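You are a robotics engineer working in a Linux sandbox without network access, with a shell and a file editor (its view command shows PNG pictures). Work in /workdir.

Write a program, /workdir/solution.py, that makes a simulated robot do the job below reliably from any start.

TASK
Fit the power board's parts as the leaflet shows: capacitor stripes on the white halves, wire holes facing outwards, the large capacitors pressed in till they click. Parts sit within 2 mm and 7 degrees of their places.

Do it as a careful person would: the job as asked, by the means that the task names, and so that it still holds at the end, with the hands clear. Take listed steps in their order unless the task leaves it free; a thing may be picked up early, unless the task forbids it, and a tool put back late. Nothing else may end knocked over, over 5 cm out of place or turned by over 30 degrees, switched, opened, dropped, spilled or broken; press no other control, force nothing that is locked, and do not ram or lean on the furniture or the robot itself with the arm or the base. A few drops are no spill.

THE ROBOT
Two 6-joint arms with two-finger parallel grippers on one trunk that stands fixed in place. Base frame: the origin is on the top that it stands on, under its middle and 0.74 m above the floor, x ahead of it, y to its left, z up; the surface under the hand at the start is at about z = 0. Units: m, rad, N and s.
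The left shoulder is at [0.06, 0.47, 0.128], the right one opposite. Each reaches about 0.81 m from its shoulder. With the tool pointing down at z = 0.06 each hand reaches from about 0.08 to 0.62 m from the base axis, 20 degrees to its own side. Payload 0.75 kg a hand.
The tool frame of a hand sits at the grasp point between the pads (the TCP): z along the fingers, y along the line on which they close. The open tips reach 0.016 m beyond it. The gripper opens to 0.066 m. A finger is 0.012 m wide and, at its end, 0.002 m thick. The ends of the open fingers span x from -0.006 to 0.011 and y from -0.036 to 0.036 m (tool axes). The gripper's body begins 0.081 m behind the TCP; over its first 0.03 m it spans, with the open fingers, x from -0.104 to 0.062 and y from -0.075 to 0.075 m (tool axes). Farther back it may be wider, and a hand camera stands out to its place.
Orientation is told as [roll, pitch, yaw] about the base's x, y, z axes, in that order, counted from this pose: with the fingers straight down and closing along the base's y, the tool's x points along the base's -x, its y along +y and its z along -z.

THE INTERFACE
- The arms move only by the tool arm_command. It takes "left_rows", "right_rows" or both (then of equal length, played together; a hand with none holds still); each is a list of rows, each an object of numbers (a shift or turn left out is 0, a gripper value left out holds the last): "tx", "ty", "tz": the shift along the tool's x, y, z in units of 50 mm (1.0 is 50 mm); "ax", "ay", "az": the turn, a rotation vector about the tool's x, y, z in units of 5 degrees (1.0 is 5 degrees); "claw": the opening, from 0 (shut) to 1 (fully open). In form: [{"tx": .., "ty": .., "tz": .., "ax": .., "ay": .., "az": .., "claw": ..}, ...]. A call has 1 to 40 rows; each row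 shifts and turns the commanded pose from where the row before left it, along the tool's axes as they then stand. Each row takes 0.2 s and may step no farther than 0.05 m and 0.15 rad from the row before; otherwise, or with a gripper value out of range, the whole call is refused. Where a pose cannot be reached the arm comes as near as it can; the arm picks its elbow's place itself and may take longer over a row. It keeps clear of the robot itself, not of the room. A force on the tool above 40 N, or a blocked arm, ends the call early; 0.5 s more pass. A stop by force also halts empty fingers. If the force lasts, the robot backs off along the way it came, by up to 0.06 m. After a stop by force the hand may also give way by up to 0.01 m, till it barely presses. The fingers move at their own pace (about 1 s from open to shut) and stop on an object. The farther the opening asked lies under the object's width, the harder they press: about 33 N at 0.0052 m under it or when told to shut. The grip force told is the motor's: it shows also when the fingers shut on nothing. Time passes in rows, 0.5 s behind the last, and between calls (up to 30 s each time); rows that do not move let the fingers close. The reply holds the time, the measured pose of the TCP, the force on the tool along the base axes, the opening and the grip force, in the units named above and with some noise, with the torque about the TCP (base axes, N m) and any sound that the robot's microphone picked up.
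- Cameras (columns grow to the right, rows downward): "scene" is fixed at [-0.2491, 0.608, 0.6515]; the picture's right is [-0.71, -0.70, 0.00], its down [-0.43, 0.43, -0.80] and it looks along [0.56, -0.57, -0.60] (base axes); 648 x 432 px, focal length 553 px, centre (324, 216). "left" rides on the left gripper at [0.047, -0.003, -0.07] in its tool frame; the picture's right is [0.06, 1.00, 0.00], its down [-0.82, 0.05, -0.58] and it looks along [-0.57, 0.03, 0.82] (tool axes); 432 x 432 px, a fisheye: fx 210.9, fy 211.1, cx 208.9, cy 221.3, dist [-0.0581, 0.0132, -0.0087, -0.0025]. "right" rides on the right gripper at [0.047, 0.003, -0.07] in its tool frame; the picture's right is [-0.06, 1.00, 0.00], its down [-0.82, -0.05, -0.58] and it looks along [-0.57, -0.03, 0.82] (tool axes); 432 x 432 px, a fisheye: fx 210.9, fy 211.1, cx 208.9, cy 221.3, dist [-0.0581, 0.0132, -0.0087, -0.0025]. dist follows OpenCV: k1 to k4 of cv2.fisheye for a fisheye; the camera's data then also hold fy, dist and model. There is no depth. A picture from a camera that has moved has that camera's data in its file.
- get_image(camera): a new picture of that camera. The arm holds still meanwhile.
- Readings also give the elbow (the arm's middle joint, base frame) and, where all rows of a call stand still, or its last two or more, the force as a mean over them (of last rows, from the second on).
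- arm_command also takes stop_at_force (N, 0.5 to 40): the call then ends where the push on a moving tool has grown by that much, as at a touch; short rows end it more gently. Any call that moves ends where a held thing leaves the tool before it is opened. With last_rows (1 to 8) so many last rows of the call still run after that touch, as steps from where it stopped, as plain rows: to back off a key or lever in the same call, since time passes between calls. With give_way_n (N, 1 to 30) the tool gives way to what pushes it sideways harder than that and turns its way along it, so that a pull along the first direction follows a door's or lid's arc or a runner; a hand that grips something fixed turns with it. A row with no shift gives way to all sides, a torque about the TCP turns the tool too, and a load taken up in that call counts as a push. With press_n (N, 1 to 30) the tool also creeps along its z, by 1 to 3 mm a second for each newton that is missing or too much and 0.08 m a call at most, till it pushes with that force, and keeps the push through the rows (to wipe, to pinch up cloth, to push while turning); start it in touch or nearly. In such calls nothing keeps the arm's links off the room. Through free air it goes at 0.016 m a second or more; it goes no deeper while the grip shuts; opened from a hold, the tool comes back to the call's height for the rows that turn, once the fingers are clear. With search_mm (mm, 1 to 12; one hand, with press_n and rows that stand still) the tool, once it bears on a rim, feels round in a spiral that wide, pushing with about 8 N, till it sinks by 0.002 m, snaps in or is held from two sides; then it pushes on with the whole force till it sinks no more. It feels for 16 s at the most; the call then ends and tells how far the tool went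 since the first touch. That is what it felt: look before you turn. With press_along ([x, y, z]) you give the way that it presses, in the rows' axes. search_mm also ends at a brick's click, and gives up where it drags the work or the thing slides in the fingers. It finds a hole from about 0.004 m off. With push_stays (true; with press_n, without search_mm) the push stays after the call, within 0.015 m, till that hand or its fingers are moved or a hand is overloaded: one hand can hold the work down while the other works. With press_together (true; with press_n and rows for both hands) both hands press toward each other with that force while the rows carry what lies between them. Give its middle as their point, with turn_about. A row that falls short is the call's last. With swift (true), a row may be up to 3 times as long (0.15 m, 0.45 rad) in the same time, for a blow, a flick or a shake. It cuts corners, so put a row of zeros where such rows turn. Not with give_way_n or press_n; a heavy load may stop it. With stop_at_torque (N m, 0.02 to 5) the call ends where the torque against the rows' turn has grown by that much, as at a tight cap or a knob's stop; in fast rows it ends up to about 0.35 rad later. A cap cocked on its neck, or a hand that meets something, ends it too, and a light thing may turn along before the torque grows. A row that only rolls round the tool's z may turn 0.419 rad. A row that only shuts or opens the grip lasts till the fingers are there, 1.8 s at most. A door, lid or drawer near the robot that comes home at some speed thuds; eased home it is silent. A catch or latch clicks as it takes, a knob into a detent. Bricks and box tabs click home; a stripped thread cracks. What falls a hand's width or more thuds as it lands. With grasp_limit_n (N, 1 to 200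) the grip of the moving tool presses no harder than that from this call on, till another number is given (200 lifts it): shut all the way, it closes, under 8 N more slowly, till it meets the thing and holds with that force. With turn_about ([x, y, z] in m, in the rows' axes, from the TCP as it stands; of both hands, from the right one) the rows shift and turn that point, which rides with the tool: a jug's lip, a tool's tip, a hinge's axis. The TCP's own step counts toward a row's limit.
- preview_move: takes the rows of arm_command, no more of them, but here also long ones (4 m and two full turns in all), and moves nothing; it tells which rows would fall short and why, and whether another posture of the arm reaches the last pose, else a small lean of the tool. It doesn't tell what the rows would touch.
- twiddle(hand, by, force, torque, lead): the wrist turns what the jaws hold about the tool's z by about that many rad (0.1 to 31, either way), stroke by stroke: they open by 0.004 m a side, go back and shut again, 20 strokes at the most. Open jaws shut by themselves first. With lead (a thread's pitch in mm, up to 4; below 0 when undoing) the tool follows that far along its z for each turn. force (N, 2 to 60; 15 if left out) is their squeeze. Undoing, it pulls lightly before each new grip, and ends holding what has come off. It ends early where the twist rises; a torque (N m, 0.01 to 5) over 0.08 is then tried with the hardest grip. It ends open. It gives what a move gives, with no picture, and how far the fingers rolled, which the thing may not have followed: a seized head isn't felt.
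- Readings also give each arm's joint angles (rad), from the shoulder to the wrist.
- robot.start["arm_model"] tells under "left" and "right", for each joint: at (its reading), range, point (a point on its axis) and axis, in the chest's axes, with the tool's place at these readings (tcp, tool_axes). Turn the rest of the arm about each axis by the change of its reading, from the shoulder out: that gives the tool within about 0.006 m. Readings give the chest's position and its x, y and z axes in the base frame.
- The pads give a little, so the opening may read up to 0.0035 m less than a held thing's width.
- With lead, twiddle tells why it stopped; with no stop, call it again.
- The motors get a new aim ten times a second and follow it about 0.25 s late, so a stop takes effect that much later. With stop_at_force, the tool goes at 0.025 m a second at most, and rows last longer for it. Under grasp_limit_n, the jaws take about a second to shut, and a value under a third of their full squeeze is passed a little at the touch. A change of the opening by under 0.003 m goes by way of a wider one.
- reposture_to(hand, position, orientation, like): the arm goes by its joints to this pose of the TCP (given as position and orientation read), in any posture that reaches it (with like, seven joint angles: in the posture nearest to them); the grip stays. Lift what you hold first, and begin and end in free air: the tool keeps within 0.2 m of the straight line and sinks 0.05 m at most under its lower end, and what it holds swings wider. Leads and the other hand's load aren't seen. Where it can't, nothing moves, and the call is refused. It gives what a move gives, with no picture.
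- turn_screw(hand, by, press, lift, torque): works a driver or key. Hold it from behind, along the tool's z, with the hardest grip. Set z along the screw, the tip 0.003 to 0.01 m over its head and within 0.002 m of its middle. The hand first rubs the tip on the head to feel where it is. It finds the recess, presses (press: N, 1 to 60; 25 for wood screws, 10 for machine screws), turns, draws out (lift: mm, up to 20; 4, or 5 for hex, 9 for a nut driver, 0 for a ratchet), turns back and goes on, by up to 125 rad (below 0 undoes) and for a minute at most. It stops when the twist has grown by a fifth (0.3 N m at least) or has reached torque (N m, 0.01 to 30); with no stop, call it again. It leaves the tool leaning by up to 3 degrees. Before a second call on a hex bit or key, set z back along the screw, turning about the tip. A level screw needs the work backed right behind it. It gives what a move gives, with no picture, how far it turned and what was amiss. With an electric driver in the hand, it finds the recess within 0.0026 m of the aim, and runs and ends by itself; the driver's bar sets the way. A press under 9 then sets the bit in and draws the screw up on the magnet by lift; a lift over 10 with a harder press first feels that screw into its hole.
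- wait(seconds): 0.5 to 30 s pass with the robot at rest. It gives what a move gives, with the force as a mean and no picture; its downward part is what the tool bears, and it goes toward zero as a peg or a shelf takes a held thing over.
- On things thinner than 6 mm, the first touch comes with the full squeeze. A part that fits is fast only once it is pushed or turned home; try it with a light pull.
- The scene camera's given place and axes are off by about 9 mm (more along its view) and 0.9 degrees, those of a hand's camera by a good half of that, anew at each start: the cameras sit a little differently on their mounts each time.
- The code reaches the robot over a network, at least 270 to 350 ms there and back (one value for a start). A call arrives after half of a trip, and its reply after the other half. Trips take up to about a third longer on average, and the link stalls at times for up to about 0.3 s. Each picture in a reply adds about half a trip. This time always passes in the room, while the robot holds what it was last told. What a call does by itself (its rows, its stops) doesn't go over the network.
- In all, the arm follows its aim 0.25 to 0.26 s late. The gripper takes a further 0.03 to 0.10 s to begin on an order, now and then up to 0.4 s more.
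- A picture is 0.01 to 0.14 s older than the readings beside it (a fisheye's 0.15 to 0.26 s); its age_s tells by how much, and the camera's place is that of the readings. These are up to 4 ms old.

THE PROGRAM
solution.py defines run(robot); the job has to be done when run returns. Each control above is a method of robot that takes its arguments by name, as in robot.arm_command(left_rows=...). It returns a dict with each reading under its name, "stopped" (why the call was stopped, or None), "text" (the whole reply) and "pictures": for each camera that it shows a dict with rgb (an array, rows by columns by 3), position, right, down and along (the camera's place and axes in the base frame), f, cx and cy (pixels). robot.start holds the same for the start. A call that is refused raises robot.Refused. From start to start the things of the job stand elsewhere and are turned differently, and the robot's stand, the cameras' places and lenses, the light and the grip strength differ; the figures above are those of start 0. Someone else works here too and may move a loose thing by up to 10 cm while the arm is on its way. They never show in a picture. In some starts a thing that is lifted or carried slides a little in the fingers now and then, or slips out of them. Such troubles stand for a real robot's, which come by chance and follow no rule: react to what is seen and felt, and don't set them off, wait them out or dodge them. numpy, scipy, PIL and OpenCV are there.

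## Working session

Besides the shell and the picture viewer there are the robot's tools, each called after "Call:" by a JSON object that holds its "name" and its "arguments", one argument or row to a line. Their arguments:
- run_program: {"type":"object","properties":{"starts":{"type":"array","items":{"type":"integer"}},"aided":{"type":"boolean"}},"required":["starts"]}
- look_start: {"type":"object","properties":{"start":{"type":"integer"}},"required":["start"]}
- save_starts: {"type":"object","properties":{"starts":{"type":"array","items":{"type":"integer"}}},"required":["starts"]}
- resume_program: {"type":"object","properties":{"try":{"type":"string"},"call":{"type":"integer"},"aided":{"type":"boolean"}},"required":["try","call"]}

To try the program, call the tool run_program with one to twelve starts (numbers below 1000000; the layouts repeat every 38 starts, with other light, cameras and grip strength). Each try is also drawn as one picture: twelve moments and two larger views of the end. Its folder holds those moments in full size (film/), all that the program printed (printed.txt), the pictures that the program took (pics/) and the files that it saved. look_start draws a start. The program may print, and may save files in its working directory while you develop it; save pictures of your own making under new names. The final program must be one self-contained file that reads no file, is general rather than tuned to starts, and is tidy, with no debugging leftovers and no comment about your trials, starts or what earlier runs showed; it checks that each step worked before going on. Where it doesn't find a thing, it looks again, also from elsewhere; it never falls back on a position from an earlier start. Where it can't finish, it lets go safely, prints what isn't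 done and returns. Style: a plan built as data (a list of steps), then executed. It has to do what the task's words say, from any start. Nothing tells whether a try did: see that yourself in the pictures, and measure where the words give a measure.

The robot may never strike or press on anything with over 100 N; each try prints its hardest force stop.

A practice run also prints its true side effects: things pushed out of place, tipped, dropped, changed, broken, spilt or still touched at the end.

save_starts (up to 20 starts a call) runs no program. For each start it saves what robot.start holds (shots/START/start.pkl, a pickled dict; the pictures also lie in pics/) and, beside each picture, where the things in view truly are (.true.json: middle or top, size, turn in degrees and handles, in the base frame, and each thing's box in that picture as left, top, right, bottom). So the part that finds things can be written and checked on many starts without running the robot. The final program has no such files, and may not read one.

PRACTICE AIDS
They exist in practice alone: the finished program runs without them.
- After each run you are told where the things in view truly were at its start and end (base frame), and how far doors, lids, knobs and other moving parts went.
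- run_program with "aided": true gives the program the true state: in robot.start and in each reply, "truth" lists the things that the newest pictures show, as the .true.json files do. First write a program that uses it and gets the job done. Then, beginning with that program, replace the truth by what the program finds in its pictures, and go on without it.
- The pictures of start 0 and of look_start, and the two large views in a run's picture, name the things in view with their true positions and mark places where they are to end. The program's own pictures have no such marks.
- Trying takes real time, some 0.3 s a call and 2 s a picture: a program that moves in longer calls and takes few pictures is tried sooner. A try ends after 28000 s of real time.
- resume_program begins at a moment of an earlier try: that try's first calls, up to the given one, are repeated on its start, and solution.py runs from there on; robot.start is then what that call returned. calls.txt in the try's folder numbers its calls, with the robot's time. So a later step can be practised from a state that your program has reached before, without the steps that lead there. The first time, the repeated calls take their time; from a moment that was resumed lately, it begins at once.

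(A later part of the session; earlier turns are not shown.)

```bash
cd /workdir; cat src/10_geometry.py src/15_solids.py src/20_view.py src/30_kinematics.py src/35_arm.py
```

```text
import itertools
from collections.abc import Callable
from contextlib import suppress
from dataclasses import dataclass
from functools import cached_property, lru_cache

import cv2
import numpy as np
from scipy.optimize import least_squares
from scipy.sparse import csr_array
from scipy.spatial import cKDTree

MM = 1e-3
DEG = np.pi / 180
UP = np.array([0.0, 0.0, 1.0])


# ---------------------------------------------------------------- geometry

def rx(a):
    c, s = np.cos(a), np.sin(a)
    return np.array([[1, 0, 0], [0, c, -s], [0, s, c]])


def ry(a):
    c, s = np.cos(a), np.sin(a)
    return np.array([[c, 0, s], [0, 1, 0], [-s, 0, c]])


def rz(a):
    c, s = np.cos(a), np.sin(a)
    return np.array([[c, -s, 0], [s, c, 0], [0, 0, 1]])


def turn(vector):
    """The rotation matrix of a rotation vector."""
    return cv2.Rodrigues(np.array(vector, float))[0]


def rotvec(R):
    """The rotation vector of a rotation matrix."""
    v = np.array([R[2, 1] - R[1, 2], R[0, 2] - R[2, 0], R[1, 0] - R[0, 1]]) / 2
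    s, c = np.linalg.norm(v), (np.trace(R) - 1) / 2
    if s > 1e-6:
        return v * (np.arctan2(s, c) / s)
    return v if c > 0 else cv2.Rodrigues(np.array(R, float))[0].ravel()


def pose(R=None, p=(0, 0, 0)):
    M = np.eye(4)
    if R is not None:
        M[:3, :3] = R
    M[:3, 3] = p
    return M


def shift(x=0.0, y=0.0, z=0.0):
    return pose(None, (x, y, z))


def inverse(M):
    return pose(M[:3, :3].T, -M[:3, :3].T @ M[:3, 3])


def from_twist(x):
    """The pose of six numbers: a rotation vector and a shift."""
    return pose(turn(x[:3]), x[3:6])


def to_twist(M):
    return np.concatenate([rotvec(M[:3, :3]), M[:3, 3]])


def moved(M, points):
    return np.asarray(points) @ M[:3, :3].T + M[:3, 3]


def unit(v):
    return v / np.maximum(np.linalg.norm(v, axis=-1, keepdims=True), 1e-12)


def blend(A, B, t):
    """The pose at the share t of the straight way from A to B."""
    R = A[:3, :3] @ turn(t * rotvec(A[:3, :3].T @ B[:3, :3]))
    return pose(R, A[:3, 3] * (1 - t) + B[:3, 3] * t)


def apart(A, B):
    """Distance and angle between two poses."""
    return np.linalg.norm(A[:3, 3] - B[:3, 3]), np.linalg.norm(rotvec(A[:3, :3].T @ B[:3, :3]))


DOWN = np.diag([-1.0, 1.0, -1.0])


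def pointing(yaw=0.0, pitch=0.0, roll=0.0):
    """A tool orientation, counted from the fingers pointing straight down."""
    return rz(yaw) @ ry(pitch) @ rx(roll) @ DOWN


# ---------------------------------------------------------------- solids

class Solids:
    """Convex bodies, each given by its corners and its faces' outward normals."""

    FAR = 0.06

    def __init__(self, corners=np.zeros((0, 16, 3)), normals=np.zeros((0, 10, 3))):
        self.corners, self.normals = corners, normals

    def __add__(self, other):
        return Solids(np.concatenate([self.corners, other.corners]), np.concatenate([self.normals, other.normals]))

    def __getitem__(self, index):
        return Solids(self.corners[index], self.normals[index])

    def at(self, M):
        return Solids(moved(M, self.corners), self.normals @ M[:3, :3].T)

    @cached_property
    def bounds(self):
        return self.corners.min(1), self.corners.max(1)

    @cached_property
    def offsets(self):
        return (self.normals @ self.corners.transpose(0, 2, 1)).max(2)

    def gap(self, other):
        """The least room between these bodies and those, never overrated; below 0 they overlap."""
        (low, high), (other_low, other_high) = self.bounds, other.bounds
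        room = np.maximum(low[:, None] - other_high, other_low - high[:, None]).max(2)
        i, j = np.nonzero(room < self.FAR)
        if not len(i):
            return self.FAR
        room = room[i, j]
        for a, m, b, n in ((self, i, other, j), (other, j, self, i)):
            beyond = (a.normals[m] @ b.corners[n].transpose(0, 2, 1)).min(2) - a.offsets[m]
            room = np.maximum(room, beyond.max(1))
        return min(room.min(), self.FAR)

    def in_cone(self, eye, along, slope):
        """Those of the bodies that may show in a cone of sight."""
        low, high = self.bounds
        way, radius = (low + high) / 2 - eye, np.linalg.norm(high - low, axis=1) / 2
        ahead = way @ along
        return self[np.linalg.norm(way - ahead[:, None] * along, axis=1) < ahead * slope + radius * np.hypot(1, slope)]

    def first_hit(self, eye, directions):
        """How far rays from the eye go till they meet a body."""
        first = np.full(len(directions), np.inf)
        for normals, offsets in zip(self.normals, self.offsets):
            slope = normals @ directions.T
            ahead = (offsets - normals @ eye)[:, None] / np.where(abs(slope) < 1e-9, 1e-9, slope)
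            enter, leave = np.where(slope <= -1e-9, ahead, 0).max(0), np.where(slope > -1e-9, ahead, np.inf).min(0)
            first = np.where(enter < leave, np.minimum(enter, first), first)
        return first


def prism(bottom, top):
    """The body between two polygons of four or eight corners (mm)."""
    bottom, top = np.array(bottom) * MM, np.array(top) * MM
    corners = np.vstack([bottom, top])
    sides = np.cross(np.roll(top, 1, 0) - bottom, np.roll(bottom, 1, 0) - top)
    ends = [np.cross(p[len(p) // 2] - p[0], p[-1] - p[1]) for p in (bottom, top)]
    normals = unit(np.vstack([sides, *ends]))
    on_faces = np.vstack([(bottom + top) / 2, bottom.mean(0), top.mean(0)])
    normals *= np.sign(((on_faces - corners.mean(0)) * normals).sum(1))[:, None]
    return Solids(np.resize(corners, (1, 16, 3)), np.resize(normals, (1, 10, 3)))


def rectangle(x, y, z):
    return [(x[0], y[0], z), (x[1], y[0], z), (x[1], y[1], z), (x[0], y[1], z)]


def box(x, y, z):
    """A box from its spans in mm."""
    return prism(rectangle(x, y, z[0]), rectangle(x, y, z[1]))


def column(radius, z):
    """An eight-sided body round a cylinder on the z axis (mm)."""
    angles = (np.arange(8) + 0.5) * np.pi / 4
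    ring = np.c_[np.cos(angles), np.sin(angles), 0 * angles] * radius * 1.05
    return prism(ring + UP * z[0], ring + UP * z[1])


def together(solids):
    return sum(solids, Solids())


# ---------------------------------------------------------------- pictures

class View:
    """A picture with its lens and its camera's pose."""

    WIDEST = 1.35
    CIRCLE = 205

    def __init__(self, data):
        self.rgb = np.asarray(data["rgb"], np.uint8)
        self.focal = np.array([data["f"], data.get("fy", data["f"])])
        self.centre = np.array([data["cx"], data["cy"]])
        self.dist = np.array(data["dist"]) if data.get("model") == "fisheye" else None
        u, _, v = np.linalg.svd(np.array([data["right"], data["down"], data["along"]]).T)
        self.told = pose(u @ v, data["position"])
        self.pose = self.told
        self.arm = None
        self.joints = None
        self.blockers, self.clear = Solids(), None

    @cached_property
    def grey(self):
        """The colour of the bare table in this picture."""
        pixels = self.rgb[::5, ::5].reshape(-1, 3) + 1.0
        plain = (np.ptp(np.log(pixels), axis=1) < 0.15) & (pixels[:, 1] > 70)
        return np.median(pixels[plain], 0) if plain.sum() > 50 else np.full(3, 140.0)

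    def _bent(self, t):
        u, k = t * t, self.dist
        return t * (1 + u * (k[0] + u * (k[1] + u * (k[2] + u * k[3]))))

    def pixels(self, points, camera=None):
        camera = self.pose if camera is None else camera
        X = (points - camera[:3, 3]) @ camera[:3, :3]
        if self.dist is None:
            return X[..., :2] / np.maximum(X[..., 2:], 1e-6) * self.focal + self.centre
        r = np.maximum(np.hypot(X[..., 0], X[..., 1]), 1e-12)
        bent = self._bent(np.minimum(np.arctan2(r, X[..., 2]), self.WIDEST))
        return X[..., :2] * (bent / r)[..., None] * self.focal + self.centre

    def rays(self, uv, camera=None):
        camera = self.pose if camera is None else camera
        m = (np.asarray(uv, float) - self.centre) / self.focal
        r = np.maximum(np.hypot(m[..., 0], m[..., 1]), 1e-12)
        if self.dist is None:
            t = np.arctan(r)
        else:
            table = np.linspace(0, self.WIDEST, 400)
            t = np.interp(r, self._bent(table), table)
        local = np.concatenate([m * (np.sin(t) / r)[..., None], np.cos(t)[..., None]], -1)
        return local @ camera[:3, :3].T

    def shows(self, uv):
        """Whether these pixels lie in the picture and inside the lens' circle."""
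        inside = ((uv > 2) & (uv < np.array(self.rgb.shape[1::-1]) - 3)).all(-1)
        return inside if self.dist is None else inside & (np.linalg.norm(uv - self.centre, axis=-1) < self.CIRCLE)

    def block(self, solids):
        """Adds things that block the sight."""
        self.blockers, self.clear = self.blockers + solids, None

    def worth(self, points):
        """How good this picture is for points on the table: best from near by and from above, and unblocked."""
        if self.clear is None:
            uv = np.stack(np.meshgrid(*(np.arange(0, n, 4) + 1.5 for n in self.rgb.shape[1::-1])), -1)
            tall = self.blockers[self.blockers.bounds[1][:, 2] > 0.035]
            free = np.isinf(tall.first_hit(self.pose[:3, 3], self.rays(uv).reshape(-1, 3))).reshape(uv.shape[:2])
            self.clear = cv2.erode((free & self.shows(uv)).astype(np.float32), np.ones((5, 5)))
        way = points - self.pose[:3, 3]
        squared = (way * way).sum(-1)
        return sample(self.clear, (self.pixels(points) - 1.5) / 4) * way[..., 2] ** 4 / squared ** 3 * (squared < 0.42 ** 2)

    def flat(self, plane, reach, scale, blockers=Solids()):
        """A rectangle of a plane, redrawn at so many pixels to a millimetre: its colours, and where it is in sight."""
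        xs, ys = (np.arange(-round(r * scale), round(r * scale) + 1) / scale for r in reach)
        points = moved(plane, np.stack(np.broadcast_arrays(xs, ys[:, None], 0.0), -1) * MM)
        uv, step = self.pixels(points), max(1, round(2 * scale))
        ways = points[::step, ::step] - self.pose[:3, 3]
        depth = (self.blockers + blockers).first_hit(self.pose[:3, 3], unit(ways).reshape(-1, 3)).reshape(ways.shape[:2])
        free = cv2.erode(np.float32(depth > np.linalg.norm(ways, axis=-1) - 0.003), np.ones((3, 3)))
        free = cv2.resize(free, uv.shape[1::-1], interpolation=cv2.INTER_NEAREST) * self.shows(uv)
        return sample(self.rgb.astype(np.float32), uv) / self.grey.astype(np.float32), free


def detail(values, seen):
    """The fine pattern of a picture that is only partly in sight."""
    fine, coarse = (cv2.GaussianBlur(values * seen, (0, 0), blur) / (cv2.GaussianBlur(seen, (0, 0), blur) + 1e-4)
                    for blur in (1.2, 5))
    return (fine - coarse) * (seen > 0)


def agreement(a, b):
    """How alike two patterns are, up to 1."""
    return (a * b).sum() / np.sqrt((a * a).sum() * (b * b).sum() + 1e-12)


def sample(image, uv):
    """The image's values at an array of pixel places."""
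    flat = np.asarray(uv, np.float32).reshape(-1, 2)
    n = len(flat)
    grid = np.zeros((max(1, -(-n // 1024)) * 1024, 2), np.float32)
    grid[:n] = flat
    values = cv2.remap(image, grid.reshape(-1, 1024, 2), None, cv2.INTER_LINEAR)
    return values.reshape((-1,) + image.shape[2:])[:n].reshape(uv.shape[:-1] + image.shape[2:])


# ---------------------------------------------------------------- kinematics

SIDE = {"left": 1.0, "right": -1.0}
ELBOW_OFFSET, UPPER_ARM, FOREARM, HAND = 0.05955, 0.3, 0.3, 0.19974
JOINT_LOW = np.array([-3.054, -1.815, 0.035, -3.054, -1.833, -3.054])
JOINT_HIGH = np.array([3.054, 1.222, 3.107, 3.054, 2.199, 3.054])
EASY_LOW = np.array([-1.5, -1.2, 0.42, -2.6, 0.25, -2.96])
EASY_HIGH = np.array([2.2, 1.17, 3.0, 2.6, 2.13, 2.96])

# A finger's cross sections from its tip back: z, span in x and span in y from its pad (mm).
FINGER = [(16, (0, 10), (0, 2)), (0, (-6, 12), (0.5, 7.5)), (-35, (-22, 17), (2, 20)),
          (-52, (-30, 30), (3, 25)), (-80, (-27, 27), (3, 25))]
PALM = (box((-34, 34), (-75, 75), (-112, -77)) + box((30, 62), (-15, 15), (-118, -64))
        + box((-112, -30), (-24, 24), (-142, -86)) + column(42, (-225, -110)))
FOREARM_BODY = column(36, (-35, 310))
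UPPER_ARM_BODY = box((-30, 30), (-35, 35), (0, 270)) + box((-30, 100), (-48, 48), (255, 335))
BASE_BODY = column(100, (-128, -112)) + column(68, (-112, 30)) + box((-200, -60), (-50, 50), (-128, -80))
BASE_GUARD = column(112, (-128, -92)) + column(95, (-92, -45)) + column(80, (-45, 40))
FINGER_BODY = together(prism(rectangle(x0, y0, z0), rectangle(x1, y1, z1))
                       for (z0, x0, y0), (z1, x1, y1) in zip(FINGER, FINGER[1:]))
PAD = np.array([0.004, 0.0, 0.009])


def fingers(opening):
    one = FINGER_BODY.at(shift(y=opening / 2))
    return one + one.at(np.diag([1.0, -1, 1, 1]))


def hand(opening):
    return fingers(opening) + PALM


class Kinematics:
    """One arm's joints and tool, as its motors tell them and as they truly lie."""

    SPREAD = np.repeat([0.02, 0.003, 0.04, 0.04, 0.012, 0.005, 0.004], 3)

    def __init__(self, side, start):
        self.side, self.sign = side, -SIDE[side]
        model = start["arm_model"][side]
        chest = np.array(start["chest position"])
        self.shoulder = chest + model["point"][1]
        self.base, self.guard = BASE_BODY.at(shift(*self.shoulder)), BASE_GUARD.at(shift(*self.shoulder))
        tool = self.nominal(np.array(model["at"])[[0, 1, 3, 4, 5, 6]])
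        self.told_mount = inverse(tool) @ View(start["pictures"][side]).told
        self.set_errors(np.zeros(len(self.SPREAD)))

    def set_errors(self, x):
        """Takes the errors of the stand (6), the joints (6), the camera's mount (6) and sag (3)."""
        self.errors = x
        self.stand = shift(*self.shoulder) @ from_twist(x[:6]) @ shift(*-self.shoulder)
        self.mount = self.told_mount @ from_twist(x[12:18])

    def chain(self, q):
        """The nominal poses of the tool, the forearm and the upper arm."""
        upper = rz(self.sign * q[0]) @ ry(q[1])
        elbow = self.shoulder + upper @ [ELBOW_OFFSET, 0, UPPER_ARM]
        fore = upper @ ry(q[2])
        wrist = elbow + fore[:, 2] * FOREARM
        R = fore @ rz(self.sign * q[3]) @ ry(q[4]) @ rz(self.sign * q[5])
        return pose(R, wrist + R[:, 2] * HAND), pose(fore, elbow), pose(upper, self.shoulder)

    def nominal(self, q):
        return self.chain(q)[0]

    def nominal_joints(self, tool):
        """The joints for a nominal tool pose, or None beyond the arm's length."""
        w = tool[:3, 3] - tool[:3, 2] * HAND - self.shoulder
        upper, bend = np.hypot(ELBOW_OFFSET, UPPER_ARM), np.arctan2(ELBOW_OFFSET, UPPER_ARM)
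        c = (w @ w - upper ** 2 - FOREARM ** 2) / (2 * upper * FOREARM)
        if abs(c) > 1:
            return None
        waist, elbow = np.arctan2(w[1], w[0]), np.arccos(c)
        lift = np.arctan2(np.hypot(w[0], w[1]), w[2])
        lift -= np.arctan2(FOREARM * np.sin(elbow), upper + FOREARM * c)
        X = (rz(waist) @ ry(lift + elbow)).T @ tool[:3, :3]
        return np.array([self.sign * waist, lift - bend, elbow + bend,
                         self.sign * np.arctan2(X[1, 2], X[0, 2]),
                         np.arccos(np.clip(X[2, 2], -1, 1)),
                         self.sign * np.arctan2(X[2, 1], -X[2, 0])])

    @staticmethod
    def load(q):
        """The moments of the arm's weight on its joints, roughly."""
        fore = q[1] + q[2]
        wrist = np.sin(fore) * np.cos(q[4]) + np.cos(fore) * np.sin(q[4]) * np.cos(q[3])
        return np.array([0, np.sin(q[1] + 0.2) + 0.6 * np.sin(fore), np.sin(fore), 0, wrist, 0])

    def joint_errors(self, q):
        """How far the links lie from the motors' angles."""
        return self.errors[6:12] + np.repeat(self.errors[18:21], 2) * self.load(q)

    def tool(self, q):
        return self.stand @ self.nominal(q + self.joint_errors(q))

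    def camera(self, q):
        return self.tool(q) @ self.mount

    def joints(self, tool):
        """The motors' angles that bring the tool truly to this pose, or None."""
        q = self.nominal_joints(inverse(self.stand) @ tool)
        if q is None:
            return None
        q = q - self.joint_errors(q - self.errors[6:12])
        q[5] = (q[5] + np.pi) % (2 * np.pi) - np.pi
        return q

    def reach(self, tool):
        """Like joints, but only well within the joints' ranges and clear of straight postures."""
        q = self.joints(tool)
        return q if q is not None and np.all(q > EASY_LOW) and np.all(q < EASY_HIGH) else None

    def bodies(self, q, carried):
        """What the tool carries, with the forearm, and apart from them the upper arm."""
        tool, fore, upper = (self.stand @ M for M in self.chain(q + self.joint_errors(q)))
        return carried.at(tool) + FOREARM_BODY.at(fore), UPPER_ARM_BODY.at(upper)



# ---------------------------------------------------------------- motion

FULL_OPENING = 0.066
ROW_SHIFT, ROW_TURN = 0.048, 0.145
STILL = {"tx": 0.0}


class Trouble(Exception):
    """A step did not work out."""


class Arm(Kinematics):
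    """Drives one arm. The aims lead the motors by as much as friction and weight hold them back."""

    FRICTION = np.array([0.0022, 0.0025, 0.002, 0.0035, 0.0035, 0.003])
    LOADED_FRICTION = np.array([0.0, 0.00975, 0.0055, 0.0, 0.0, 0.0])
    SAG = np.array([0.0, 0.0165, 0.0075, 0.0, 0.001, 0.0])
    SCATTER = np.array([0.0017, 0.003, 0.003, 0.0025, 0.0025, 0.0025])
    STIFFNESS = np.array([43, 265, 227, 14, 37, 14])

    def __init__(self, side, robot):
        super().__init__(side, robot.start)
        self.robot, self.bias, self.clicked = robot, np.zeros(6), False
        self.read(robot.start)
        self.take_aim(self.at)

    def read(self, reply):
        roll, pitch, yaw = reply[self.side + "_orientation"]
        self.at = self.nominal_joints(pose(pointing(yaw, pitch, roll), reply[self.side + "_position"]))
        self.opening = reply[self.side + "_grip_width"]
        self.clicked |= "snap" in str(reply.get("heard"))
        self.reply = reply

    def take_aim(self, guess):
        """Sets the aim to where the arm is, so that later rows count from a known pose. Else it is guessed."""
        told = {key: self.reply[f"{self.side}_{key}"] for key in ("position", "orientation")}
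        try:
            reply = self.robot.reposture_to(hand=self.side, like=self.reply[self.side + "_joint angles"], **told)
        except self.robot.Refused:
            self.aim, self.aim_guessed = guess, True
            return
        self.aim, self.aim_guessed = self.at, False
        self.read(reply)

    def here(self):
        return self.tool(self.at)

    def look(self):
        view = View(self.robot.get_image(camera=self.side)["pictures"][self.side])
        self.at = self.nominal_joints(view.told @ inverse(self.told_mount))
        view.arm, view.joints = self, self.at
        view.pose = self.camera(self.at)
        return view

    def rows(self, aims):
        """The rows that take the aim through these joint angles."""
        rows, before = [], self.nominal(self.aim)
        for q in aims:
            goal = self.nominal(q)
            distance, angle = apart(before, goal)
            count = int(max(distance / ROW_SHIFT, angle / ROW_TURN)) + 1
            for after in [blend(before, goal, (i + 1) / count) for i in range(count)]:
                step = to_twist(inverse(before) @ after) / np.repeat([5 * DEG, 0.05], 3)
                rows.append(dict(zip(("ax", "ay", "az", "tx", "ty", "tz"), step.tolist())))
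                before = after
            self.aim = q
        return rows

    def send(self, rows, **options):
        for i in range(0, len(rows), 40):
            self.read(self.robot.arm_command(**{self.side + "_rows": rows[i:i + 40]}, **options))
            stopped = self.reply["stopped"]
            if stopped:
                self.take_aim(self.at)
                raise Trouble(f"the {self.side} arm was stopped: {stopped}")

    def lead(self, q, directions):
        """How far the aim lies from a posture at which the joints arrive in these directions."""
        load = self.load(q)
        return self.bias - self.SAG * load + directions * (self.FRICTION + self.LOADED_FRICTION * abs(load))

    def rise(self, q, tip=np.eye(4)):
        """How fast each joint lifts the tool, or a frame that rides on it."""
        heights = np.array([(self.tool(q + d) @ tip)[2, 3] for d in np.eye(7, 6) * 1e-5])
        return (heights[:6] - heights[6]) / 1e-5

    def follow(self, path, opening=None, rest=0, free=True, push=0.0, **options):
        """Moves the motors along a path of joint angles, through free air or pushing down with a force.

        A joint that is not to move keeps its aim.
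        """
        aims, aim, before, asked = [], self.aim, self.at, np.zeros(6, bool)
        for q in path:
            moving = abs(q - before) > 0.0005
            lead = self.lead(q, np.sign(q - before))
            if push:
                lead -= push * self.rise(q) / self.STIFFNESS
            aim, before = np.where(moving, q + lead, aim), np.where(moving, q, before)
            aims.append(aim)
            asked |= moving
        rows = self.rows(aims) + [STILL] * rest
        if opening is not None:
            rows[0]["claw"] = min(opening / FULL_OPENING, 1.0)
        self.send(rows, **options)
        if free:
            distance, angle = apart(self.nominal(before), self.nominal(self.at))
            if distance > 0.018 or angle > 7 * DEG:
                self.take_aim(self.aim + self.at - before)
                raise Trouble(f"the {self.side} arm fell short of its aim")
            if rest:
                self.bias = np.clip(self.bias + 0.2 * asked * np.clip(before - self.at, -0.008, 0.008), -0.015, 0.015)

    def sink(self, tip, height):
        """Lowers a frame on the tool by the shoulder alone, which keeps it steadiest, to a height or onto a stop."""
        step = np.zeros(6)
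        step[1] = (height - (self.here() @ tip)[2, 3]) / self.rise(self.at, tip)[1]
        self.follow([self.at + step], rest=1, free=False)

    def bear(self, force, tip=np.eye(4)):
        """Presses a frame on the tool straight down with a force (N), and in no other way."""
        rise = self.rise(self.at, tip)
        lead = self.lead(self.at, -np.sign(rise) * (abs(rise) > 0.1) * (force > 0))
        self.send(self.rows([self.at + lead - force * rise / self.STIFFNESS]) + [STILL] * 2)

    def grip(self, opening):
        self.send([{"claw": min(opening / FULL_OPENING, 1.0)}])

    def correction(self, goal, tip, tolerance, loose=()):
        """The miss of a frame that rides on the tool, in tolerances, and the joint steps that mend it best.

        Every joint that moves adds scatter, so as few move as need be. Loose joints are left to a later move.
        """
        def miss(q):
            now = self.tool(q) @ tip
            return np.r_[rotvec(goal[:3, :3] @ now[:3, :3].T), goal[:3, 3] - now[:3, 3]] / tolerance

        error = miss(self.at)
        J = np.stack([(error - miss(self.at + d)) / 1e-5 for d in np.eye(6) * 1e-5], 1)
        options = []
        for chosen in itertools.product((False, True), repeat=6):
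            used = np.array(chosen)
            if used[list(loose)].all():
                step = np.zeros(6)
                step[used] = np.linalg.lstsq(J[:, used], error, rcond=None)[0]
                left = np.linalg.norm(error - J @ step)
                step[list(loose)], used[list(loose)] = 0, False
                options.append((np.hypot(left, np.linalg.norm((J * self.SCATTER)[:, used])), step))
        return options[0][0], min(options[1:], key=lambda option: option[0])[1]

    def settle(self, goal, tolerance, tip=np.eye(4), loose=(), tries=2):
        """Brings the tool, or a frame that rides on it, to a pose near by. Tells the miss in tolerances."""
        miss, step = self.correction(goal, tip, tolerance, loose)
        for _ in range(tries):
            if miss > 1:
                self.follow([self.at + step], rest=1)
                miss, step = self.correction(goal, tip, tolerance, loose)
        return miss

    def joint_line(self, start, goal, pace=0.88):
        """Joint angles from start to goal, a row apart."""
        tools = [self.nominal(start + (goal - start) * t) for t in np.linspace(0, 1, 9)]
        steps = np.array([apart(a, b) for a, b in zip(tools, tools[1:])]) / [ROW_SHIFT, ROW_TURN]
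        count = int(8 * steps.max() / pace) + 1
        return [start + (goal - start) * (i + 1) / count for i in range(count)]

    def move(self, tools, step=0.012, **options):
        """Moves the tool in straight lines through these poses."""
        path = [self.at]
        for start, goal in zip([self.here()] + tools, tools):
            distance, angle = apart(start, goal)
            count = int(max(distance / step, angle / 0.12)) + 1
            for i in range(count):
                q = self.joints(blend(start, goal, (i + 1) / count))
                if q is None or np.any(q < JOINT_LOW) or np.any(q > JOINT_HIGH) or abs(q - path[-1]).max() > 1:
                    raise Trouble(f"the {self.side} arm does not reach far enough")
                path.append(q)
        self.follow(path[1:], **options)


def within(degrees, sideways, height):
    """A tolerance for Arm.settle, from degrees and millimetres."""
    return np.array([degrees * DEG] * 3 + [sideways * MM] * 2 + [height * MM])
```

```bash
cd /workdir; cat src/37_travel.py src/40_board.py src/41_pattern.py src/46_kinds.py
```

```text
# ---------------------------------------------------------------- ways through the room

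TABLE = box((-1500, 1500), (-1500, 1500), (-300, 0))
POST = column(52, (0, 85)) + prism(rectangle((-30, 30), (-30, 30), 60), rectangle((-190, -110), (-40, 40), 560))
BEYOND = box((300, 900), (548, 900), (0, 125)) + box((560, 900), (580, 900), (0, 350)) + box((200, 900), (-900, -470), (0, 80))
ROOMY = 0.02


def effort(a, b):
    """How long the way between two postures is, roughly in seconds."""
    return np.linalg.norm((b - a) * [2, 2, 1.5, 0.8, 1, 0.8])


def clearance(arm, q, carried, obstacles):
    """The room that an arm in this posture has to the obstacles and to itself."""
    front, upper = arm.bodies(q, carried)
    return min(front.gap(obstacles), front[:-1].gap(upper + arm.guard))


def is_clear(arm, stops, carried, obstacles):
    """Whether the way through these postures keeps its distance, which may shrink towards its ends."""
    way = [stops[0]] + [q for a, b in zip(stops, stops[1:]) for q in arm.joint_line(a, b, 0.4)]
    first, last = (clearance(arm, q, carried, obstacles) - MM for q in (way[0], way[-1]))
    order = np.random.default_rng(0).permutation(len(way))
    return all(clearance(arm, way[i], carried, obstacles)
               > min(ROOMY, first + 0.003 * i, last + 0.003 * (len(way) - 1 - i)) for i in order)


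def ways_out(arm, q):
    """Postures that lie above or behind a posture."""
    tool = arm.tool(q)
    poses = [shift(z=up) @ tool for up in (0.04, 0.09, 0.16)] + [tool @ shift(z=-back) for back in (0.05, 0.12)]
    raised = [q - [0, lift, 0, 0, 0, 0] for lift in (0.15, 0.35) if q[1] - lift > EASY_LOW[1]]
    return [p for p in map(arm.reach, poses) if p is not None] + raised


def find_way(arm, goal, carried, obstacles):
    """A clear way from the arm's posture to another, as postures a row apart, or None."""
    def length(stops):
        return sum(effort(a, b) + 0.03 for a, b in zip(stops, stops[1:]))

    outs = [[]] + [[q] for q in ways_out(arm, arm.at)]
    ins = [[]] + [[q] for q in ways_out(arm, goal)]
    options = sorted(([arm.at, *a, *b, goal] for a in outs for b in ins), key=length)
    rng = np.random.default_rng(0)
    detours = []
    for stops in options * 4:
        middle = (arm.at + goal) / 2 + rng.normal(size=6) * [0.3, 0.25, 0.25, 0.3, 0.3, 0.8] - [0, 0.3, 0, 0, 0, 0]
        half = len(stops) // 2
        detours.append([*stops[:half], np.clip(middle, EASY_LOW, EASY_HIGH), *stops[half:]])
    for stops in options + sorted(detours, key=length):
        if is_clear(arm, stops, carried, obstacles):
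            return [q for a, b in zip(stops, stops[1:]) for q in arm.joint_line(a, b)]
    return None


# ---------------------------------------------------------------- the board

BOARD_TOP = 0.022

# Each part's pins, in mm from its middle, in its own axes.
PINS = {
    "film capacitor": [(-11.1, 0), (11.1, 0)],
    "buzzer": [(-3.8, 0), (3.8, 0)],
    "screw terminal": [(-7.62, 0), (0, 0), (7.62, 0)],
    "choke": [(-5, 0), (5, 0)],
    "small capacitor": [(-3.75, 0), (3.75, 0)],
    "power relay": [(-3.78, 11), (3.78, 11), (0, -11)],
    "transformer": [(-12.5, -10), (-12.5, 10), (12.5, -5), (12.5, 5)],
    "heat sink": [(-13.4, 0), (-5.45, -4), (0, -4), (5.45, -4), (13.4, 0)],
    "large capacitor": [(-5, 0), (5, 0)],
}

# The leaflet, in its order: part, place on the board (mm) and turn (degrees). A capacitor's
# stripe is on its +x, a terminal's wire holes on its -y, a relay's bar on its +y.
LEAFLET = [
    ("film capacitor", -72, -14, 0),
    ("buzzer", 82, 0, 0),
    ("screw terminal", -80, -52, 0),
    ("screw terminal", -38, -52, 0),
    ("choke", -26, -4, 0),
    ("small capacitor", 12, 0, 90),
    ("small capacitor", 48, 0, -90),
    ("power relay", 2, -42, 0),
    ("power relay", 38, -42, 0),
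    ("power relay", 74, -42, 0),
    ("transformer", -70, 32, 0),
    ("heat sink", 72, 42, 0),
    ("large capacitor", -16, 40, 0),
    ("large capacitor", 26, 40, 0),
]


def pin_points(name):
    return np.array([(x, y, 0) for x, y in PINS[name]]) * MM


def place_pose(x, y, degrees):
    return pose(rz(degrees * DEG), (x * MM, y * MM, 0))


HOLES = np.vstack([moved(place_pose(*place), pin_points(name)) for name, *place in LEAFLET])


def board_guesses(view):
    """Poses of green patches on the table that have about the board's size, the likeliest first."""
    step = 0.003
    xs, ys = np.arange(-0.05, 0.7, step), np.arange(-0.5, 0.5, step)
    grid = np.stack(np.broadcast_arrays(xs, ys[:, None], BOARD_TOP), -1)
    red, green, blue = np.moveaxis(sample(view.rgb.astype(np.float32), view.pixels(grid)), -1, 0)
    mask = ((green > 1.2 * red + 5) & (green > 1.1 * blue + 5)).astype(np.uint8)
    mask = cv2.morphologyEx(cv2.morphologyEx(mask, cv2.MORPH_CLOSE, np.ones((3, 3))), cv2.MORPH_OPEN, np.ones((3, 3)))
    guesses = []
    for outline in cv2.findContours(mask, cv2.RETR_EXTERNAL, cv2.CHAIN_APPROX_SIMPLE)[0]:
        (x, y), (length, width), angle = cv2.minAreaRect(outline)
        if length < width:
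            length, width, angle = width, length, angle + 90
        misfit = np.hypot(length * step - 0.2, width * step - 0.13)
        if misfit < 0.07:
            middle = (xs[0] + x * step, ys[0] + y * step, BOARD_TOP)
            guesses += [(misfit, pose(rz((angle % 180 - half) * DEG), middle)) for half in (180, 0)]
    return [M for _, M in sorted(guesses, key=lambda guess: guess[0])]


def hole_candidates(view, camera, scale, reach):
    """Points of the board's plane that look like the holes' golden rings, for a camera's pose in the board's frame."""
    xs, ys = (np.arange(-r, r, 1 / scale) for r in reach)
    plane = np.stack([*np.meshgrid(xs, ys), np.zeros((len(ys), len(xs)))], -1) * MM
    flat = sample(view.rgb.astype(np.float32), view.pixels(plane, camera))
    flat /= view.grey.astype(np.float32)
    g = np.arange(-5 * scale, 5 * scale + 1) / scale
    r = np.hypot(*np.meshgrid(g, g))
    core, ring, around = (np.exp(-((r - radius) / 0.75) ** 2) for radius in (0, 1.7, 3.4))
    core, ring, around = (kernel / kernel.sum() for kernel in (core, ring, around))
    gold = cv2.filter2D(flat @ np.float32([2, 1, -3]), -1, ring - around)
    score = gold + cv2.filter2D(flat[..., 0], -1, ring - core)
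    peak = (score == cv2.dilate(score, np.ones((4 * scale + 1,) * 2))) & (gold > 0.08)
    i, j = np.nonzero(peak[1:-1, 1:-1])
    best = np.argsort(-score[i + 1, j + 1])[:80]
    i, j = i[best] + 1, j[best] + 1

    def between(before, after):
        return (before - after) / np.minimum(before - 2 * score[i, j] + after, -1e-9) / 2 / scale

    x = xs[j] + between(score[i, j - 1], score[i, j + 1])
    y = ys[i] + between(score[i - 1, j], score[i + 1, j])
    return np.c_[x, y, 0 * x] * MM


def fit_camera(view, camera, points, uv):
    """The camera's pose that shows these points at these pixels, and the fit's information."""
    for _ in range(6):
        now = view.pixels(points, camera)
        J = np.stack([(view.pixels(points, camera @ from_twist(d)) - now).ravel() / 1e-6
                      for d in np.eye(6) * 1e-6], 1)
        miss = np.linalg.norm(uv - now, axis=1)
        weight = np.repeat(1 / (1 + (miss / max(0.25, 2 * np.median(miss))) ** 2), 2)
        information = J.T @ (J * weight[:, None]) + np.eye(6)
        camera = camera @ from_twist(np.linalg.solve(information, J.T @ (weight * (uv - now).ravel())))
    return camera, information / 0.15 ** 2


def match_holes(view, camera, found, guess, tolerances):
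    """Pairs holes with candidates ever more tightly. Gives the camera, information and count."""
    uv, information, count = view.pixels(found, camera), None, 0
    for tolerance in tolerances:
        distance, index = cKDTree(found).query(guess)
        paired = distance < tolerance * MM
        count = paired.sum()
        if count < 7:
            return camera, None, 0
        camera, information = fit_camera(view, camera, HOLES[paired], uv[index[paired]])
        d = view.rays(uv, camera)
        found, guess = camera[:3, 3] - d * (camera[2, 3] / d[:, 2:]), HOLES
    return camera, information, count


def register_board(view, camera, doubt):
    """The camera's pose in the board's frame, from a guess that is off by up to doubt (m)."""
    if doubt > 0.002:
        found = hole_candidates(view, camera, 2, np.array([100, 65]) + doubt / MM)
        if len(found) < 7:
            return camera, None, 0
        tree, options = cKDTree(found), []
        wide = doubt > 0.015
        for angle in np.arange(-12, 13, 2) * DEG if wide else (-2 * DEG, 0, 2 * DEG):
            for size in (0.88, 0.92, 0.96, 1, 1.04, 1.08, 1.13) if wide else (0.96, 1, 1.04):
                pattern = size * HOLES @ rz(angle).T
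                moves = (found[:, None] - pattern).reshape(-1, 3)
                moves = moves[np.linalg.norm(moves, axis=1) < doubt]
                if len(moves):
                    votes = cKDTree(moves).query_ball_point(moves, 0.0025, return_length=True)
                    guess = pattern + moves[votes.argmax()]
                    options.append((np.exp(-(tree.query(guess)[0] / 0.0025) ** 2).sum(), guess))
        options.sort(key=lambda option: -option[0])
        tried = [match_holes(view, camera, found, guess, (3.5, 3, 2.5, 2, 1.2, 0.8))
                 for _, guess in options[:6]]
        camera, information, count = max(tried, key=lambda t: t[2], default=(camera, None, 0))
        if not count:
            return camera, None, 0
    found = hole_candidates(view, camera, 3, (95, 60))
    return match_holes(view, camera, found, HOLES, (2, 1, 0.7))


class Calibration:
    """Finds the board's pose and both arms' errors from the hand cameras' views of the board."""

    UNSTEADY = np.diag(np.repeat([0.001, 0.0002], 3) ** 2)

    def __init__(self, arms, board):
        self.arms, self.board, self.sightings = arms, board, []

    def add(self, view, doubt, least=17):
        camera, information, count = register_board(view, inverse(self.board) @ view.pose, doubt)
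        if count < least:
            return False
        root = np.linalg.cholesky(np.linalg.inv(np.linalg.inv(information) + self.UNSTEADY)).T
        self.sightings.append((view, inverse(camera), root))
        self.solve()
        return True

    def solve(self):
        def misses(x):
            self._set(x)
            back = inverse(self.board)
            seen = [root @ to_twist(from_board @ back @ view.arm.camera(view.joints))
                    for view, from_board, root in self.sightings]
            return np.concatenate(seen + [arm.errors / arm.SPREAD for arm in self.arms])

        yaw = rotvec(self.board[:3, :3])[2]
        x = np.concatenate([[*self.board[:2, 3], yaw]] + [arm.errors for arm in self.arms])
        self._set(least_squares(misses, x, loss="soft_l1", f_scale=2.5, x_scale=0.01, max_nfev=12, ftol=1e-4).x)

    def views(self):
        """The pictures of the board, each with the camera's pose that its holes tell."""
        for view, from_board, _ in self.sightings:
            view.pose = self.board @ inverse(from_board)
        return [view for view, _, _ in self.sightings]

    def _set(self, x):
        self.board = pose(rz(x[2]), (x[0], x[1], BOARD_TOP))
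        for arm, errors in zip(self.arms, np.split(x[3:], len(self.arms))):
            arm.set_errors(errors.copy())



class BoardPattern:
    """The board's green pattern from above, by which it is found again when parts hide its holes."""

    REACH = np.array([94, 74])
    SCALES = (0.4, 1.0, 2.0)

    def __init__(self, views, board):
        self.patterns = {}
        for scale in self.SCALES:
            greens, weights = np.swapaxes([self.green(view, board, self.REACH, scale) for view in views], 0, 1)
            weights *= np.float32([view.worth(board[None, :3, 3])[0] + 5 for view in views])[:, None, None]
            seen = np.float32(weights.sum(0) > 0)
            self.patterns[scale] = detail((greens * weights).sum(0) / (weights.sum(0) + 1e-6), seen)

    @staticmethod
    def green(view, board, reach, scale, blockers=Solids()):
        rgb, seen = view.flat(board, reach, scale, blockers)
        return (rgb[..., 1] - rgb[..., 0]) / (rgb[..., 1] + rgb[..., 0] + 0.15), seen

    def refine(self, view, board, blockers):
        """The board's pose near a guess, and how well the picture agrees with it."""
        x = np.zeros(3)
        for scale in (1.0, 1.0, 2.0, 2.0):
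            green, seen = self.green(view, board @ pose(rz(x[2]), (x[0], x[1], 0)), self.REACH, scale, blockers)
            now, known = detail(green, seen), self.patterns[scale] * seen
            gx, gy = (g * seen * scale / MM for g in slopes(self.patterns[scale]))
            xs, ys = ((np.arange(n) - n // 2) / scale * MM for n in now.shape[::-1])
            J = np.stack([gx, gy, gy * xs - gx * ys[:, None]], -1).reshape(-1, 3)
            miss = (known - now * np.sqrt((known * known).sum() / ((now * now).sum() + 1e-9))).ravel()
            weighted = J.T / (1 + (miss / 0.05) ** 2) / 0.4 ** 2
            doubt = np.array([0.001, 0.001, 0.01])
            x += np.linalg.solve(weighted @ J + np.diag(doubt ** -2), weighted @ miss - x / doubt ** 2)
        return board @ pose(rz(x[2]), (x[0], x[1], 0)), agreement(now, known)

    def search(self, view, board, blockers):
        """Like refine, for a board that may have been moved a long way."""
        for scale, doubt, angles in ((0.4, 130, np.arange(-45, 46, 3)), (1.0, 5, np.arange(-3, 4))):
            options = []
            for turned in (board @ pose(rz(angle * DEG)) for angle in angles):
                now = detail(*self.green(view, turned, self.REACH + doubt, scale, blockers))
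                _, score, _, place = cv2.minMaxLoc(cv2.matchTemplate(now, self.patterns[scale], cv2.TM_CCORR))
                options.append((score, turned @ shift(*(np.array(place) / scale - doubt) * MM)))
            board = max(options, key=lambda option: option[0])[1]
        return self.refine(view, board, blockers)

UNPOLARISED = ("film capacitor", "buzzer", "choke")


class Kind:
    """One sort of part. Its frame lies in the middle of its underside, with the pins along -z."""

    def __init__(self, name):
        self.name, self.pins = name, pin_points(name)
        self.model = MODELS[name].pins(PINS[name])
        self.round = not self.model.boxes
        self.turns = (0, 180) if name in UNPOLARISED else (0,)
        corners = np.array([[(-r, r), (-r, r), z] for r, *z in self.model.drums] + self.model.boxes)
        low, high = corners[..., 0].min(0), corners[..., 1].max(0)
        self.size, self.middle = (high - low) * MM, (high + low) / 2 * MM
        self.radius = np.linalg.norm(self.size) / 2
        self.shoulder = self.size[2] if self.round else self.model.boxes[0][2, 1] * MM
        spans = [(self.pins[:, i].min() / MM - 0.7, self.pins[:, i].max() / MM + 0.7) for i in (0, 1)]
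        self.body = column(high[0], (0, high[2])) if self.round else box(*zip(low, high))
        self.solids = self.body + box(*spans, (-PIN_LENGTH, 0))

    def grips(self):
        """The spins of the lines along which fingers may close on it, each with how far aside from its middle."""
        if self.name == "heat sink":
            return [(0, 0.0), (90, -0.0135), (90, 0.0135)]
        return [(spin, 0.0) for spin in range(0, 180, 30 if self.round else 90)]

    def lowest(self, R):
        """How far the part reaches below its middle in each of these turns."""
        up = R[:, 2]
        reach = abs(up) @ self.size / 2
        if self.round:
            reach = np.hypot(up[:, 0], up[:, 1]) * self.size[0] / 2 + abs(up[:, 2]) * self.size[2] / 2
        return np.maximum(reach, (up @ (self.middle + UP * PIN_DEPTH - self.pins).T).max(1))


KINDS = {name: Kind(name) for name in MODELS}


class Part:
    """A part with its pose: in the room, or in the tool frame of the arm that holds it."""

    def __init__(self, kind, pose):
        self.kind, self.pose, self.odds = kind, pose, {kind.name: 1.0}
        self.holder, self.fitted = None, False
        self.width, self.measured, self.passes, self.troubles = 0.0, False, 0, 0

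    @property
    def loose(self):
        return not self.holder and not self.fitted

    @property
    def foot(self):
        """The height of its lowest point."""
        return self.centre[2] - self.kind.lowest(self.pose[None, :3, :3])[0]

    @property
    def certainty(self):
        return self.odds[self.kind.name]

    @property
    def centre(self):
        return moved(self.pose, self.kind.middle)

    def solids(self):
        return self.kind.solids.at(self.pose)
```

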